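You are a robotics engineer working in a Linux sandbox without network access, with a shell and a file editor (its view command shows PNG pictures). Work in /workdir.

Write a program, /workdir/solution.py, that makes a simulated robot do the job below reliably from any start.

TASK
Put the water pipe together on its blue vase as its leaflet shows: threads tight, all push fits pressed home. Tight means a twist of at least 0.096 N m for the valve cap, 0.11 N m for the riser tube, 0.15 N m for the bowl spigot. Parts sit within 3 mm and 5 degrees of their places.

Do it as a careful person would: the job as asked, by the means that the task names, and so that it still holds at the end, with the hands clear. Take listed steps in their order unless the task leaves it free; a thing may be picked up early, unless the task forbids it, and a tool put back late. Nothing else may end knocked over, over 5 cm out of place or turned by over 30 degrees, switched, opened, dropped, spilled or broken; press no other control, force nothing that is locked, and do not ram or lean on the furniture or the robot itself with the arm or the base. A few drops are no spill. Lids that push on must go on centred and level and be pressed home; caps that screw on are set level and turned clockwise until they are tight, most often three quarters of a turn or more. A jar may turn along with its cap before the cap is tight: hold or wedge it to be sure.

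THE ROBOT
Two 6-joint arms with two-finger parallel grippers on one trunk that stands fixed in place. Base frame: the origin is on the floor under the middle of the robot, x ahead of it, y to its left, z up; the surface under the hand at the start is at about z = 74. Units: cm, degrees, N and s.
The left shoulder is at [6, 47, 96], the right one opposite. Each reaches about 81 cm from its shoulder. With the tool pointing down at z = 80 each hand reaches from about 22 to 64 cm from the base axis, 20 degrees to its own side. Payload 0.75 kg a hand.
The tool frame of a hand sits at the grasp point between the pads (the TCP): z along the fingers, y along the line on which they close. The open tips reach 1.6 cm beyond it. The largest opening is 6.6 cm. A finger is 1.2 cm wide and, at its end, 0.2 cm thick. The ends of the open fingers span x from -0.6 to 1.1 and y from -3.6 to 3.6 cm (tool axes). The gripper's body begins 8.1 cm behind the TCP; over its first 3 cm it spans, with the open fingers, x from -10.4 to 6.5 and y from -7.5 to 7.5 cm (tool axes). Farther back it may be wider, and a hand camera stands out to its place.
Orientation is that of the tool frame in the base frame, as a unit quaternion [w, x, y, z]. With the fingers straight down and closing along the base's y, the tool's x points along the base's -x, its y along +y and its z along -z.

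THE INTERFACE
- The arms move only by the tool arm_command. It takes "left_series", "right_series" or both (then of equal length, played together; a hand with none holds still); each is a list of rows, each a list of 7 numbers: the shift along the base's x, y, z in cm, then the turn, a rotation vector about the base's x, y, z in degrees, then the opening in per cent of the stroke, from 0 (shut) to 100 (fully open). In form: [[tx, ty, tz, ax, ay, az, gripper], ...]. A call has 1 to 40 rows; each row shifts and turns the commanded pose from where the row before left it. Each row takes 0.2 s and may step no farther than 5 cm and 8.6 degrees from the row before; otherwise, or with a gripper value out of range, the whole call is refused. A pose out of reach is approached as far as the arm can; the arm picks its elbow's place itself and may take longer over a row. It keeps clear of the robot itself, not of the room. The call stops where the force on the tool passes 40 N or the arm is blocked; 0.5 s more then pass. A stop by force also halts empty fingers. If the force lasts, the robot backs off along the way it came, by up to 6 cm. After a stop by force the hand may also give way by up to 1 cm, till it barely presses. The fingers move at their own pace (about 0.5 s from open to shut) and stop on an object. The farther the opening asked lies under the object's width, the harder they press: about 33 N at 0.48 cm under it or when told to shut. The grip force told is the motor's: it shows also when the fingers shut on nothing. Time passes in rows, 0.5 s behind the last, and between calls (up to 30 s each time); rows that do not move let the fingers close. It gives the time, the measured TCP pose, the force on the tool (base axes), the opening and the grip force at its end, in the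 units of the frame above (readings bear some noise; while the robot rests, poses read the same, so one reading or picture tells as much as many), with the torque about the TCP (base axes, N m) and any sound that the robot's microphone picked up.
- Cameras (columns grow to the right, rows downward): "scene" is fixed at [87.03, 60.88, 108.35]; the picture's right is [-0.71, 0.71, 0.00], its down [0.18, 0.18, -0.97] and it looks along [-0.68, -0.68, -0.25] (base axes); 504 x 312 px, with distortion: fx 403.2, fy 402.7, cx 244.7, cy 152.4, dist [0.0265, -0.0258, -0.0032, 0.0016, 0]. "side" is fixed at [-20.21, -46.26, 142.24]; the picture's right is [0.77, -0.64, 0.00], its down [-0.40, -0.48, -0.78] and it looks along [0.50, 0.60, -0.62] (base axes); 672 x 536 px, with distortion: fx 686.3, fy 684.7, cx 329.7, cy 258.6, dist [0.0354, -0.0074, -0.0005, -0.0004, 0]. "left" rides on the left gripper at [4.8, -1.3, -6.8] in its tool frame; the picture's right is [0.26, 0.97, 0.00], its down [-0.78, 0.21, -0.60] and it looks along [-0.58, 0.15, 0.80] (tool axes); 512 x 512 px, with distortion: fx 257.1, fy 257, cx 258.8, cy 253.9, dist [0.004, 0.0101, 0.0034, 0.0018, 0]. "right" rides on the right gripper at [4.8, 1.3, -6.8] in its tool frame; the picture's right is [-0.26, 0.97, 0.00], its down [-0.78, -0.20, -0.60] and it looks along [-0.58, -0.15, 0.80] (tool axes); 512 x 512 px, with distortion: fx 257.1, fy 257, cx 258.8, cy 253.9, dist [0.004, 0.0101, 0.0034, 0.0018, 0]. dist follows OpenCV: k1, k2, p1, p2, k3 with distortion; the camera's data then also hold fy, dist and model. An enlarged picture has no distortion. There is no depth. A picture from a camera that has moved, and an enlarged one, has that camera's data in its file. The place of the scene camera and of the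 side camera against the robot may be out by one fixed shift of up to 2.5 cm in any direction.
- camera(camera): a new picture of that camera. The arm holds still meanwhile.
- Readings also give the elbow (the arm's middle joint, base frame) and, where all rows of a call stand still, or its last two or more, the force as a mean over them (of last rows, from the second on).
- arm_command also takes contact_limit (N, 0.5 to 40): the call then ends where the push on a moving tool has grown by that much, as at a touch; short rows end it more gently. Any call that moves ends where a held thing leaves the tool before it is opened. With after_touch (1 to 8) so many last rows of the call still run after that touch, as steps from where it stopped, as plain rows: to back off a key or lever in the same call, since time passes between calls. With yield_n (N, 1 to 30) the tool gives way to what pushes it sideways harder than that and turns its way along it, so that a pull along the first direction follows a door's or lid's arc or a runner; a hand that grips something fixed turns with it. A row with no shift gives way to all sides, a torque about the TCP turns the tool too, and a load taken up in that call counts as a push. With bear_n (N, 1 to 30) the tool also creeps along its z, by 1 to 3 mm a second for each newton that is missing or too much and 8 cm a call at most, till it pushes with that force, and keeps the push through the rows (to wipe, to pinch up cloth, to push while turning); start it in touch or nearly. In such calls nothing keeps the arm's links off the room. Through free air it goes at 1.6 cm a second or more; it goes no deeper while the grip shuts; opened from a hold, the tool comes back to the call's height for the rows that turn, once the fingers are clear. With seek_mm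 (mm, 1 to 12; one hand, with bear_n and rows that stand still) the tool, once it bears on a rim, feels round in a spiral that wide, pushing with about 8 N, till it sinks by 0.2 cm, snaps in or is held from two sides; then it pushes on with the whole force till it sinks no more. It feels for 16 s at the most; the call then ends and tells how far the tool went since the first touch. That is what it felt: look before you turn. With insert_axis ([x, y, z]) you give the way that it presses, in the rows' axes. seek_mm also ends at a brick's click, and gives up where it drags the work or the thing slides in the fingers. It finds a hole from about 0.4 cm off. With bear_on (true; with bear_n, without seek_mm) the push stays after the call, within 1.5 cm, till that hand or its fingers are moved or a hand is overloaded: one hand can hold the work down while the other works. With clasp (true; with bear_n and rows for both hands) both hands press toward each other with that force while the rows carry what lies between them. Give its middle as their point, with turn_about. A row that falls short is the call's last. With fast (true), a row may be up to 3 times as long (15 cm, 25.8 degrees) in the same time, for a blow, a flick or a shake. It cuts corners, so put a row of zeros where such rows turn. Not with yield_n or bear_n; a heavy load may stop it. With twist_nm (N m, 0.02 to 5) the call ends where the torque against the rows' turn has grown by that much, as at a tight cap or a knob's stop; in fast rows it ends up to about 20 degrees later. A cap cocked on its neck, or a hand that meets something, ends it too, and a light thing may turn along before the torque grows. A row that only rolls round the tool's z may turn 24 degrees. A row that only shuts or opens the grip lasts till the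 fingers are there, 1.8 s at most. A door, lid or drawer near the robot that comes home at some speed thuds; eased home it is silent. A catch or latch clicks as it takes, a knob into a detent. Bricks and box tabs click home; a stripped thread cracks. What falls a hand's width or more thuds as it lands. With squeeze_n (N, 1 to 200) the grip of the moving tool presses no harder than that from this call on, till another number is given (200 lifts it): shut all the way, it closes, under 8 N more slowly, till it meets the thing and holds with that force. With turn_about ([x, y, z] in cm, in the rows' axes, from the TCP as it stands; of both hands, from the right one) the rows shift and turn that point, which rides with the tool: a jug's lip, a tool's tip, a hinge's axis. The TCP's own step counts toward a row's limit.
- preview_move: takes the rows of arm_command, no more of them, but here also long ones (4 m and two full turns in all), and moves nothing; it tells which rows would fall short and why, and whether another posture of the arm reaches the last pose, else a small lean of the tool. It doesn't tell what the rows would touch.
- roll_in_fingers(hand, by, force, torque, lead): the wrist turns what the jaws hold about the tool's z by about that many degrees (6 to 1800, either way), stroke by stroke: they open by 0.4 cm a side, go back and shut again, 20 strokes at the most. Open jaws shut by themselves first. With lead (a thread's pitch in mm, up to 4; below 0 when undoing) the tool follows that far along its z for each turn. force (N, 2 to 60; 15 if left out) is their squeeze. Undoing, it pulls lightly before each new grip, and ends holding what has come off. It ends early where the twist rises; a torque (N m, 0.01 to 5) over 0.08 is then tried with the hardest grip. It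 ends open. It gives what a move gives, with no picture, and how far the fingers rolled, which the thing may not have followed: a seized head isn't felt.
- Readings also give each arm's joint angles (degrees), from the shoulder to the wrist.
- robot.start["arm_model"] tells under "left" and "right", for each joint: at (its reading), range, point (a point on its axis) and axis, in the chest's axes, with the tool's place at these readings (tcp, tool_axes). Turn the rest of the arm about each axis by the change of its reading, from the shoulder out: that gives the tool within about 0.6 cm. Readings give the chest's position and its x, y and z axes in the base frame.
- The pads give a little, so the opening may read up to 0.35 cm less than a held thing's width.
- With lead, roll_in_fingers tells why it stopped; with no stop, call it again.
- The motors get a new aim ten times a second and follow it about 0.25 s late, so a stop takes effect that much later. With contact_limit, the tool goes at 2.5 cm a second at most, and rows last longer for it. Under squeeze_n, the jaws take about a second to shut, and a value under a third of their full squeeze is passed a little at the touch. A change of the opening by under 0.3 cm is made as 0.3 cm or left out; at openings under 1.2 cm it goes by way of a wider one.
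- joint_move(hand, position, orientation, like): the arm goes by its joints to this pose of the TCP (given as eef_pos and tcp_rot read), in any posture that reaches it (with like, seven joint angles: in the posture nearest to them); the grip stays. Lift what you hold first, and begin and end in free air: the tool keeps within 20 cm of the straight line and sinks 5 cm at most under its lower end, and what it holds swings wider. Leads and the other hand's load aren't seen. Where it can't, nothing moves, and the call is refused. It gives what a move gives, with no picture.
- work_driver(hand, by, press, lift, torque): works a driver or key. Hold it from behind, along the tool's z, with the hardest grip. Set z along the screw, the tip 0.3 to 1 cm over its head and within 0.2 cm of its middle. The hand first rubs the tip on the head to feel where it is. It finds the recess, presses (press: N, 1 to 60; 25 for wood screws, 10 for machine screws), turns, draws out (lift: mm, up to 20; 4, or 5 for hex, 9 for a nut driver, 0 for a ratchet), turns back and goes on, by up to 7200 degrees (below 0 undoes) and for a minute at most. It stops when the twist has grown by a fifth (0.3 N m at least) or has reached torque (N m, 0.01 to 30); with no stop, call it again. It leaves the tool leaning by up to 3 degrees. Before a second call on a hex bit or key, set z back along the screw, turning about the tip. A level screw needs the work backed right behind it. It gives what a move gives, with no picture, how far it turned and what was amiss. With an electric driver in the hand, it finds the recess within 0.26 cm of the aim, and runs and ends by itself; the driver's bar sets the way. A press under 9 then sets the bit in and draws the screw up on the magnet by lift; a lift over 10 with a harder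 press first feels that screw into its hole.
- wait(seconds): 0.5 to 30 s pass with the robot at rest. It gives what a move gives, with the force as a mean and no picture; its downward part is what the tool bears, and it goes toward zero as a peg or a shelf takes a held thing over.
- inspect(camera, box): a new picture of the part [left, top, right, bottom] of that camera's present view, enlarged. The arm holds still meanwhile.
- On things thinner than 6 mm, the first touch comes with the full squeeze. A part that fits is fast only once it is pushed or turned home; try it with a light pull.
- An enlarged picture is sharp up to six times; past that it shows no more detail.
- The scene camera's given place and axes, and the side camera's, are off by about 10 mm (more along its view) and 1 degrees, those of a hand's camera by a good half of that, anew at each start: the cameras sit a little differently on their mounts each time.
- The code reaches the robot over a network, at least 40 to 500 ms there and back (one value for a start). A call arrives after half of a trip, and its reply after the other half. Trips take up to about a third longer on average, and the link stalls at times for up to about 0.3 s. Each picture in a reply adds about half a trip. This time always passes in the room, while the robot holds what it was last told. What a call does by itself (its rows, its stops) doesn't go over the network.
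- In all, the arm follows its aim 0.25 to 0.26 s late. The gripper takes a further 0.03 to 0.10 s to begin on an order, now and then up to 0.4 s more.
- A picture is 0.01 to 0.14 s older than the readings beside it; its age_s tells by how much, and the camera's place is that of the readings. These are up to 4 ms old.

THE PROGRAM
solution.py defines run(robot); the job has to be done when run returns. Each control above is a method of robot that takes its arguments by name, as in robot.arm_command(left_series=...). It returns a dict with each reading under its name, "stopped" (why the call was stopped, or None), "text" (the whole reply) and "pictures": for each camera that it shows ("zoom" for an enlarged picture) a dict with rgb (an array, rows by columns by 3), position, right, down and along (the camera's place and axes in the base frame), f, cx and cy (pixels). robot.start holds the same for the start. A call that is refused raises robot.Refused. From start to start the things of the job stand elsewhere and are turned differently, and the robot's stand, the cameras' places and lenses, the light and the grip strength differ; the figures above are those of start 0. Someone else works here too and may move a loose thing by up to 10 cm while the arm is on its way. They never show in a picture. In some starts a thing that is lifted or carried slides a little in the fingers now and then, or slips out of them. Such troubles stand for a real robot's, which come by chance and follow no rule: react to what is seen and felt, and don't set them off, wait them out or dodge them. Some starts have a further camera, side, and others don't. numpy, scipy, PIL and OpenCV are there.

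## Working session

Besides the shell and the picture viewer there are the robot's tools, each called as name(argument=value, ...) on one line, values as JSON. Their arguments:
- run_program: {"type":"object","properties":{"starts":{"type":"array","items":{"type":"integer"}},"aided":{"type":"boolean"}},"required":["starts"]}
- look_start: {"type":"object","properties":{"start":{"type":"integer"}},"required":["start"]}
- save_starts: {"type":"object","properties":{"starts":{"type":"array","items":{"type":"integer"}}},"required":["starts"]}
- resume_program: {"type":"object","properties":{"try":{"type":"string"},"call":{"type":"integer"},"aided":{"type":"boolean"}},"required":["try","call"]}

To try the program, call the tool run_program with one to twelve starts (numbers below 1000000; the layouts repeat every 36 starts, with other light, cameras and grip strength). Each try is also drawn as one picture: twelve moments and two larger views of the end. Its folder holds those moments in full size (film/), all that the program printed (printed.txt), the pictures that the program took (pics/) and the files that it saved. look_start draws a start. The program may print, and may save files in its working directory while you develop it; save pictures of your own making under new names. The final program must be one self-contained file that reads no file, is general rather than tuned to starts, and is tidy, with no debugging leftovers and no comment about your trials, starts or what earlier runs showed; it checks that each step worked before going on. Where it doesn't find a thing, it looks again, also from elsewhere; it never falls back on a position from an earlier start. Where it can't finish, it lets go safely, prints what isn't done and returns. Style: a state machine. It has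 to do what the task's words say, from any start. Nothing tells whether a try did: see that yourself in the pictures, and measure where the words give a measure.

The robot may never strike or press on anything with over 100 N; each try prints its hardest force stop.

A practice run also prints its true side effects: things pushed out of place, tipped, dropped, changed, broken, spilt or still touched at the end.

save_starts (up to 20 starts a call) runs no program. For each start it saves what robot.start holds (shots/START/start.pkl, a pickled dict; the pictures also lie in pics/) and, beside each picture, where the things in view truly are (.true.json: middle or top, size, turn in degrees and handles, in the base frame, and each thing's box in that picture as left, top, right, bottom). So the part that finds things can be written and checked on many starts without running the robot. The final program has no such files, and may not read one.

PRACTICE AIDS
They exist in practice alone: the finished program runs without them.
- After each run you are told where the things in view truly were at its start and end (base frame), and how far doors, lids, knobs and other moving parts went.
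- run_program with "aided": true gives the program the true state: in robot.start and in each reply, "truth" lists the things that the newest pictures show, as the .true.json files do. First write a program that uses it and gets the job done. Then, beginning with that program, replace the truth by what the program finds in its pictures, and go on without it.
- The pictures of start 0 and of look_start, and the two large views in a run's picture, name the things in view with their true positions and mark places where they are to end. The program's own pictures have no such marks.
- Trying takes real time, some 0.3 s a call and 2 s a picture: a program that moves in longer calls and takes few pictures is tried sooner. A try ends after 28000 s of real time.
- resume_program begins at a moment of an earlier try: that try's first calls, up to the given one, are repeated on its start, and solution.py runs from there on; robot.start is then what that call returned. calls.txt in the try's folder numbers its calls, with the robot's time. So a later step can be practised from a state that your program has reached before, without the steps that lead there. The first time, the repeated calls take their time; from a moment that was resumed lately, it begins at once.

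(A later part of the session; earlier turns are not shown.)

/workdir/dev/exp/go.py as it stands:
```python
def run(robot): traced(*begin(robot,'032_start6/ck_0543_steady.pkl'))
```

```bash
cd /workdir/dev; ls; wc -l src/*.py; cat from.sh mk.sh sm
```

```text
armerr.pkl
armerr.py
armfit.py
calfinger.py
calgen.py
calrack.py
calshape.py
ck.py
dry.py
ed.py
exp
fake.py
fingerposes.pkl
from.sh
lg
lib.py
mk.sh
mont.py
mv.py
rackviews.pkl
rg
shapes.pkl
shots.py
sm
src
t_ekf.py
t_plan.py
t_scan.py
why.py
   202 src/a_geom.py
   165 src/b_shapes.py
   105 src/c_parts.py
   264 src/d_vision.py
   161 src/e_belief.py
   152 src/f_arm.py
   305 src/g_sight.py
   330 src/h_plan.py
   232 src/i_look.py
   141 src/j_errands.py
   465 src/k_job.py
  2522 total
#!/bin/bash
# from.sh [run/ck_file [state]]: traced job from a checkpoint (or from the start)
cd /workdir/dev
if [ -z "$1" ]; then A=None; else A="'$1'"; fi
if [ -z "$2" ]; then echo "def run(robot): traced(*begin(robot,$A))" > exp/go.py
else echo "def run(robot): j,_=begin(robot,$A); traced(j,j.$2)" > exp/go.py; fi; ./mk.sh go
#!/bin/bash
# mk.sh [exp]: build solution.py from src (+ tracing and an experiment)
cd /workdir/dev
if [ -z "$1" ]; then cat src/*.py > ../solution.py; else cat src/*.py exp/trace.py exp/$1.py > ../solution.py; fi
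python3 -m py_compile ../solution.py && wc -l ../solution.py
#!/bin/bash
# sm run [pattern]: event summary
W=${W:-160} /workdir/dev/lg "$1" "${2:-.}" | grep "PRINT\|CONFIRM\|ERRAND\|HOLD\|IDLE\|STROKE [0-9].[0-9][0-9]\|TINT\|heard\|STOP\|Error\|File\|STATE \(fini\|give\|make\|offer\|set_\)" | sed -e 's/\[[^]]*\] F /F/' -e 's/ w [0-9. ]*{/ {/'
```

```bash
cd /workdir/dev; cat src/k_job.py
```

```text
# ---------------------------------------------------------------- the job, as a state machine

class Job(Planner):
    """Each state is a method that does one piece of work, checks it and returns the next state.

    survey -> choose -> take -> carry -> (offer -> take -> carry) -> fit -> fasten -> press or screw -> confirm,
    and from there to choose again or to finish. A part that is in the way goes from carry to set_down.
    Any trouble leads to recover.
    """

    TRIES = 9

    def __init__(self, robot):
        super().__init__(robot)
        self.robot, self.tries, self.presses = robot, 0, 0
        self.site, self.errand, self.replan, self.arrive = None, None, None, None
        self.worker, self.target, self.arc = self.arms[0], None, None

    def run(self):
        state = self.survey
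        while state:
            state = self.attempt(state)

    def attempt(self, state):
        try:
            return state()
        except (Trouble, self.robot.Refused) as trouble:
            print(f"In '{state.__name__}': {trouble}.")
            self.tries += 1
            return self.recover if self.tries < self.TRIES else self.give_up

    # ------------------------------------------------------------ finding and planning

    def survey(self):
        for arm in self.arms:
            self.calibrate(arm)
        self.search(list(SHAPES), 16)
        self.face_leaflet()
        self.world.relax()
        for thing in sorted(self.world.known(), key=lambda thing: -thing.trust):
            self.world.settle(thing, 3.0)
        self.floor = TABLE
        self.fence()
        return self.choose

    def choose(self):
        if not self.todo:
            return self.finish
        step, vase = self.todo[0], self.things["vase"]
        thing = self.things[step.name]
        for needed in (vase, *(arm.held for arm in self.arms if arm.held), thing):
            if needed.trust <= SURE:
                self.find_again(needed)
        if any(arm.held for arm in self.arms):
            return self.carry
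        if self.hub_bare() and abs(self.skew()) > (60 if thing.parent else 28) and self.tries < 4:
            return self.swivel
        if self.entered(step):
            return self.fasten
        if self.site is None and self.awkwardness(vase.pose.p) > 5 and not self.things["white seal"].parent:
            self.site = self.best_site()
        if self.site is not None:
            return self.make_site
        return self.begin(functools.partial(self.fitting, step), self.fit, thing)

    def make_site(self):
        """Clears the pipe's site, part by part, and then brings the vase there."""
        for thing in self.loose():
            if self.chart.read(self.distances([thing]), self.site[None])[0] < 6.9:
                return self.begin(functools.partial(self.clearing, thing, self.site), self.set_down, thing)
        return self.begin(self.siting, self.set_down, self.things["vase"])

    def siting(self):
        vase = self.things["vase"]
        return self.errand_to(vase, self.picks(vase), [Pose(p=self.site) @ spin for spin in SPINS], 7.0)

    def begin(self, plan, arrive, thing):
        """Starts the planned errand or, if there is none, one that eases the way for it."""
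        self.errand, self.replan, self.arrive = plan(), plan, arrive
        if not self.errand:
            self.errand, self.arrive, self.tries = self.easing(thing), self.set_down, self.tries + 1
            if not self.errand or self.tries >= self.TRIES:
                thing.trust = SURE
                raise Trouble(f"no way was found to bring the {thing.name} to its place")
            self.replan = functools.partial(self.clearing, self.errand.thing, thing.middle)
        return self.take

    # ------------------------------------------------------------ taking and carrying

    def grasp(self, arm, thing, grip, start):
        """Closes a hand on a thing, steering by its own camera; gives where the thing then lies in the fingers."""
        def tool():
            return (spun_like(thing.pose, start) if thing.shape.round else thing.pose) @ grip.pose

        arm.opening, planned = grip.opening, tool()
        self.approach(arm, backed(planned, 5), planned.shifted(3 * EZ), planned)
        for back in (2.2, 0.6):
            thing.base.loosen(variances([0.1, 0.1, 0.03], 1.0 if thing.base is thing else 0.3))
            self.make_sure(arm, thing, insist=back > 1)
            if norm(tool().p - planned.p) > 1.2:
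                raise Trouble(f"the {thing.name} is not where it was")
            arm.reach(backed(tool(), back), 0.2 + back / 10)
        arm.reach(tool(), 0.13)
        if grip.low:
            arm.glide(arm.tool.pose.shifted(-0.35 * EZ), 0.3, free=False)
        arm.set_fingers(grip.closing)
        if abs(arm.width - grip.width + 0.15) > 0.5:
            thing.base.jostle()
            raise Trouble(f"the fingers closed to {arm.width} cm at the {thing.name}")
        return grip.pose.inv.shifted((arm.tool.pose.inv @ (tool() @ PINCH) - PINCH) * [1, 0, 1])

    def take(self):
        arm, thing = self.errand.arm, self.errand.thing
        lie = self.grasp(arm, thing, self.errand.grip, self.errand.start)
        thing.put(arm.tool.pose @ lie, variances(0.05, 1.0), arm.tool)
        thing.jostle()
        arm.held = thing
        if arm.other.held:
            self.let_go(arm.other)
        else:
            arm.glide(arm.tool.pose.shifted(lift(thing) * EZ), 1.5)
        arm.claims = arm.other.claims = []
        self.make_sure(arm, thing)
        return self.carry

    def carry(self):
        """Plans anew from the way in which the part truly lies in the fingers."""
        thing = self.errand.thing
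        self.errand = self.replan()
        if not self.errand:
            self.replan, self.arrive = functools.partial(self.clearing, thing), self.set_down
            self.errand, self.tries = self.replan(), self.tries + 1
        if not self.errand:
            return self.give_up
        return self.offer if self.errand.onward else self.arrive

    def offer(self):
        errand = self.errand
        self.tries += 0.5
        if self.tries >= self.TRIES:
            raise Trouble(f"the {errand.thing.name} went from hand to hand without a useful grip")
        self.approach(errand.arm, *[self.carrying(errand.goal)] * 2)
        errand.thing.jostle()
        self.make_sure(errand.arm, errand.thing, insist=False)
        self.errand = errand.onward
        return self.take

    def carrying(self, pose):
        """The tool's pose that gives the held thing this pose, turned about its axis as planned."""
        errand = self.errand
        return spun_like(pose, errand.goal @ errand.grip.pose @ errand.thing.local) @ errand.thing.local.inv

    def let_go(self, arm):
        arm.held, arm.steadies = None, False
        arm.set_fingers(arm.width + 1.1)
        arm.glide(backed(arm.tool.pose, 4.0), 1.5)
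        arm.claims = []

    def set_down(self):
        arm, thing, goal = self.errand.arm, self.errand.thing, self.errand.goal
        self.approach(arm, self.carrying(goal.shifted(5 * EZ)), self.carrying(goal))
        thing.jostle()
        self.make_sure(arm, thing, insist=False)
        arm.reach(self.carrying(goal.shifted(0.6 * EZ)), 0.2, pace=1.5)
        arm.glide(self.carrying(goal.shifted(-0.15 * EZ)), 0.3, free=False)
        thing.put(resting(thing.name, thing.pose), variances([0.3, 0.3, 0.1], 2.0))
        self.let_go(arm)
        self.make_sure(arm, thing)
        self.world.settle(thing)
        if thing.name == "vase":
            self.site = None
        return self.choose

    # ------------------------------------------------------------ fitting and fastening

    def height(self, step):
        """How far a part is above its seat."""
        return (self.seat(step).inv @ self.things[step.name].middle)[2] - SHAPES[step.name].middle[2]

    def entered(self, step):
        """Whether a part is in or on the mouth of its seat."""
        local = self.seat(step).inv @ self.things[step.name].pose
        foot = local @ ((step.mouth - step.entry) * EZ)
        return norm(foot[:2]) < 0.55 and -0.6 < self.height(step) < step.entry - 0.05 and local.axis[2] > 0.9

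    def attach(self, step, height, shift, tilt):
        """Takes a part to sit this high over its seat, give or take a shift (cm) and a tilt (degrees)."""
        thing = self.things[step.name]
        pose = spun_like(self.seat(step) @ Pose(p=height * EZ), thing.pose)
        thing.put(pose, variances([shift, shift, 3 * shift], [tilt, tilt, 30]), self.things[step.onto])
        self.world.pin(thing, pose, 99, [99, 99, 1])

    def fit(self):
        step, arm, thing, vase = self.todo[0], self.errand.arm, self.errand.thing, self.things["vase"]

        def tool(height):
            return self.carrying(self.seat(step) @ Pose(p=height * EZ))

        def inspect(camera):
            low, high = self.seat(step) @ ((step.mouth - 2) * EZ), thing.pose @ (thing.shape.height * EZ)
            return self.look_at_pipe(camera, (low + high) / 2, max(norm(high - low) / 2, min(thing.shape.radius, 4)) + 1.5)

        foot = (step.mouth - step.entry) * EZ
        self.approach(arm, tool(step.mouth + 2.5), tool(0))
        thing.jostle()
        vase.jostle(0.5)
        seen = [inspect(arm)]
        for height in (step.mouth + 1.0, step.entry + 0.5):
            self.watch(arm.other, thing, self.things[step.onto], self.seat(step) @ ((step.mouth + 1) * EZ))
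            seen += [self.look_at_pipe(arm.other), inspect(arm.other)]
            for each, fits in zip((vase, thing), zip(*seen)):
                if verdict(fits) is False or len(seen) > 3 and not any(fits):
                    each.trust = SURE
                    raise Trouble(f"the {each.name} was not seen where it should be")
            arm.reach(tool(height), 0.15, thing.local @ foot)
        thing.jostle(0.15)
        inspect(arm)
        inspect(arm.other)
        arm.reach(tool(step.entry + 0.3), 0.07, thing.local @ foot)
        for depth in (0.17,) if step.name == "ball" else (min(0.6, step.entry), step.entry - 0.15):
            arm.glide(tool(step.entry - depth), min(0.3 + depth / 4, 0.6), free=False)
            thing.jostle(0.3)
            vase.jostle(0.1)
            inspect(arm.other)
            if step.name != "ball" and self.height(step) > step.entry - 0.1:
                raise Trouble(f"the {thing.name} did not go in")
        self.attach(step, self.height(step) if step.press or step.torque else 0, 0.06, 1.5)
        self.let_go(arm)
        vase.jostle(0.3)
        inspect(arm.other)
        self.worker = arm
        return self.choose

    def fasten(self):
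        step = self.target = self.todo[0]
        return self.press if step.press else self.steady if step.torque else self.confirm

    def come_over(self, step, arm, ways, z):
        """Brings the open fingers over a seated part and looks at it; gives the height from which they can leave."""
        thing = self.things[step.name]
        clear = self.height(step) + thing.shape.height - z
        self.approach(arm, self.seat(step) @ ways[0].shifted((clear + 2.5) * EZ), *(self.seat(step) @ way for way in ways[::-1]))
        thing.base.jostle(0.4)
        if not self.expect_pipe(arm) or thing is not self.newest:
            self.make_sure(arm, thing, insist=False)
        return clear

    def expect_pipe(self, arm):
        """Makes sure that the pipe has not plainly moved; tells whether the newest part was seen on it."""
        pipe, part = self.look_at_pipe(arm)
        if pipe is False:
            self.things["vase"].trust = SURE
            raise Trouble("the pipe was not seen where it should be")
        return part

    def press(self):
        """Pushes a part home with the fingertips, harder and harder until it is heard to snap."""
        step = self.target
        top, opening = step.press
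        cost, arm, way = min(((costs.min(), arm, ways[costs.argmin()])
                              for arm, ways, costs in self.over(step, top, opening)), key=first)
        if cost == np.inf:
            raise Trouble(f"neither hand can get at the {step.name} from above")

        def tool(height):
            return self.seat(step) @ way.shifted(height * EZ)

        arm.opening = max(opening, 3.5)
        clear = self.come_over(step, arm, [way], top)
        arm.opening = opening
        arm.reach(tool(clear + 0.5), 0.1)
        arm.glide(tool(self.height(step)), 0.4, free=False)
        for force in (10, 18, 25, 31, 36, 41, 45):
            if arm.lean(tool(arm.tool.pose.p[2] - tool(0).p[2]), force) or arm.force[2] > 31 or self.unsnapped() <= 0:
                break
        arm.lean(arm.tool.pose, 0)
        arm.glide(tool(clear + 3))
        self.worker = arm
        return self.confirm

    def unsnapped(self):
        """How many of the push fits so far were not heard to snap home, or were heard to pop out again."""
        fits = sum(bool(step.press) for step in STEPS if step not in self.todo[1:])
        return fits - self.world.sounds["snap"] + self.world.sounds["pop"]

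    def hub_bare(self):
        """Whether the hub is in and can be got at from above."""
        return HUB not in self.todo and not self.things["riser"].parent

    def swivel(self):
        """Turns the pipe by its hub until the hose port is handy to hold."""
        vase, z, count, arcs = self.things["vase"], 9.6, round(self.skew() / 15), []
        for arm, ways, costs in self.over(HUB, z, Arm.STROKE, *self.pipe()):
            for i, j in itertools.product(range(len(ways)), repeat=2):
                if abs(ways[i].R[1, 1]) > 0.99 and i != j:
                    run = np.linspace(i, j, abs(j - i) + 1).round().astype(int)
                    arcs.append((costs[run].max() + 3 * abs(j - i - count), arm, [ways[k] for k in run]))
        cost, arm, arc = min(arcs, key=first)
        self.tries += 1
        if cost == np.inf:
            raise Trouble("neither hand has room to turn the pipe")
        arm.spread()
        clear = self.come_over(HUB, arm, arc, z)
        arm.reach(self.seat(HUB) @ arc[0], 0.15)
        arm.set_fingers(0)
        before = arm.tool.pose
        arm.move([arm.tool.solve(pose.R, pose.p, arm.tool.q)[0] for pose in (self.seat(HUB) @ way for way in arc)], 1.0, False)
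        vase.local = vase.local.turned(rot(EZ * rotvec(arm.tool.pose.R @ before.R.T)), vase.local.p)
        vase.jostle()
        arm.resync()
        arm.set_fingers(Arm.STROKE)
        arm.glide(arm.tool.pose.shifted((clear + 2.5) * EZ))
        self.expect_pipe(arm)
        return self.choose

    def steady(self):
        """Has one hand hold the hub, which would else turn along with a thread."""
        step, hub = self.todo[0], self.things["hub"]
        cost, self.arc, hold = self.turning(step)
        if cost == np.inf:
            raise Trouble(f"the hands have no room to turn the {step.name} and to hold the hub")
        log('HOLD',hold.cost,hold.grip.pose@PINCH,hold.grip.pose.axis,len(self.arc))
        self.grasp(hold.arm, hub, hold.grip, hub.pose)
        hold.arm.steadies, self.worker = True, hold.arm.other
        return self.screw

    def screw(self):
        """Turns a part stroke by stroke, until two strokes in a row have ended at more than its torque."""
        step, arm, arc = self.todo[0], self.worker, self.arc
        thing, vase, (z, width), start = self.things[step.name], self.things["vase"], step.pinch, self.seat(step)

        def tool(turn, height):
            return spun_like(self.seat(step), start) @ Pose(rot(-EZ * turn)) @ arc[0].shifted(height * EZ)

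        def twist(turn, height, push=0.0):
            pose = tool(turn, height)
            arm.move([arm.tool.solve(pose.R, pose.p, arm.tool.q)[0]], 1.0, False, push)
            return arm.torque[2]

        def stroke(height, stiff):
            turn, twists = 0, [0.0]
            while turn < 15 * len(arc) - 15 and stiff < 9:
                turn += 5 if stiff else 15 - turn % 15
                twists.append(twist(turn, height, 4.0) - idle)
                stiff = stiff + 1 if twists[-1] > 0.07 else 0
                if min(twists[-2:]) > step.torque + 0.05:
                    return min(twists[-2:])
            return 0.0

        arm.opening, ends = width + AMPLE, [0.0]
        clear = self.come_over(step, arm, arc, z)
        idle = np.mean([twist(turn, clear + 2.5) for turn in range(8, 40, 7)])
        log('IDLE',idle)
        for _ in range(100 // (len(arc) - 1) + 4):
            arm.opening = width + SCANT
            arm.reach(tool(0, self.height(step)), 0.12)
            arm.set_fingers(0)
            if abs(arm.width - width + 0.15) > 0.4:
                raise Trouble(f"the fingers closed to {arm.width} cm at the {step.name}")
            ends.append(stroke(self.height(step), int(ends[-1] > 0)))
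            log('STROKE',ends[-1])
            arm.resync()
            arm.set_fingers(width + SCANT)
            thing.loosen(variances([0.03, 0.03, 0.1], 1.0 + angle(thing.local.axis, EZ)))
            vase.loosen_about(thing.middle, variances([0.2, 0.2, 0.01], [0.05, 0.05, 4.0]))
            self.expect_pipe(arm)
            if min(ends[-2:]) > 0:
                print(f"The {step.name} took a twist of {max(ends[-2:]):.2f} N m.")
                arm.glide(arm.tool.pose.shifted((clear + 2) * EZ))
                self.let_go(arm.other)
                return self.confirm
            if norm(rotvec(self.seat(step).R @ start.R.T)) > 8 + len(arc):
                raise Trouble(f"the pipe turned along with the {step.name}")
            twist(0, self.height(step) + 0.15)
        raise Trouble(f"the {step.name} did not come tight")

    def in_place(self, step, arm):
        """Whether a camera shows a part sitting on its seat; of the ball only the colour can be seen."""
        thing = self.things[step.name]
        if step.name == "ball":
            shot = Shot(self.world, arm, arm.box_round(thing.middle, 2.0))
            log('TINT',shot.tint(shot.match(thing, thing.shape), thing.name))
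            return shot.tint(shot.match(thing, thing.shape), thing.name) > 0.3
        thing.loosen(variances([0.05, 0.05, 0.3], 2.0))
        seen = all(self.look_at_pipe(arm, thing.middle - EZ, thing.shape.radius + 3))
        log('CONFIRM',step.name,seen,self.height(step),angle(thing.local.axis, EZ),self.unsnapped())
        return seen and self.entered(step) and self.height(step) < 0.22 and angle(thing.local.axis, EZ) < 4.5

    def witnesses(self, step):
        """The arms whose cameras may show a part, first as they stand and then from other sides."""
        arm, sights = self.worker.other, []
        yield self.worker if step.name == "ball" else arm
        self.worker.claims = []
        for camera in (arm, arm, self.worker):
            sights.append(self.watch(camera, self.newest, self.things[step.onto], shunned=sights))
            yield camera

    def suspects(self, step):
        """What to press in turn when a snap is missing: a push beside the pipe's axis may lever the white seal out."""
        axis = [HUB] if self.hub_bare() else [NUT] if step.name == "riser" else []
        newest = [each for each in STEPS if each.press and each not in self.todo[1:]][-1:]
        return axis * bool(self.world.sounds["pop"]) + newest * bool(step.press or axis)

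    def confirm(self):
        step = self.todo[0]
        suspects = self.suspects(step)
        if self.unsnapped() > 0 and suspects and self.presses < 2 * len(suspects):
            self.target, self.presses = suspects[self.presses % len(suspects)], self.presses + 1
            return self.press
        self.things["vase"].jostle(0.4)
        self.world.settle(self.things["vase"])
        if not any(self.in_place(step, arm) for arm in self.witnesses(step)):
            self.newest.trust = SURE
            raise Trouble(f"the {step.name} was not seen to sit in its place")
        if self.unsnapped() > 0 and step.press:
            print(f"The {step.name} sits in its place, but a snap was missed.")
        if self.unsnapped() < 0 or step.press:
            self.world.sounds["snap"] += self.unsnapped()
        self.attach(step, 0.0, 0.015, 0.25)
        self.todo.pop(0)
        self.tries, self.presses, self.worker.failures, self.worker.other.failures = 0, 0, [], []
        return self.choose

    # ------------------------------------------------------------ getting out of trouble, and ending

    def recover(self):
        """Frees empty fingers and backs each hand out to where it began its close work."""
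        if self.floor > TABLE:
            return self.survey
        for arm in sorted(self.arms, key=lambda arm: arm.steadies):
            arm.resync()
            claims, arm.claims = arm.claims, []
            if arm.steadies:
                self.let_go(arm)
            elif claims:
                arm.failures.append(arm.tool.at(claims[-1]))
                if not arm.held:
                    arm.set_fingers(arm.width + 0.8)
                arm.glide(arm.tool.at(claims[0]), free=False)
        if self.newest.base.name == "vase":
            self.things["vase"].trust = SURE
        return self.choose

    def give_up(self):
        """Backs the hands out and puts down what they hold."""
        with contextlib.suppress(Trouble, self.robot.Refused):
            self.recover()
        for arm in self.arms * 3:
            with contextlib.suppress(Trouble, self.robot.Refused):
                self.errand = arm.held and self.clearing(arm.held)
                if self.errand and not self.errand.onward:
                    self.set_down()
        return self.finish

    def finish(self):
        for arm in self.arms:
            with contextlib.suppress(Trouble, self.robot.Refused):
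                self.park(arm)
        print("Not done: " + ", ".join(step.name for step in self.todo) if self.todo else "The water pipe is put together.")


def run(robot):
    Job(robot).run()
```

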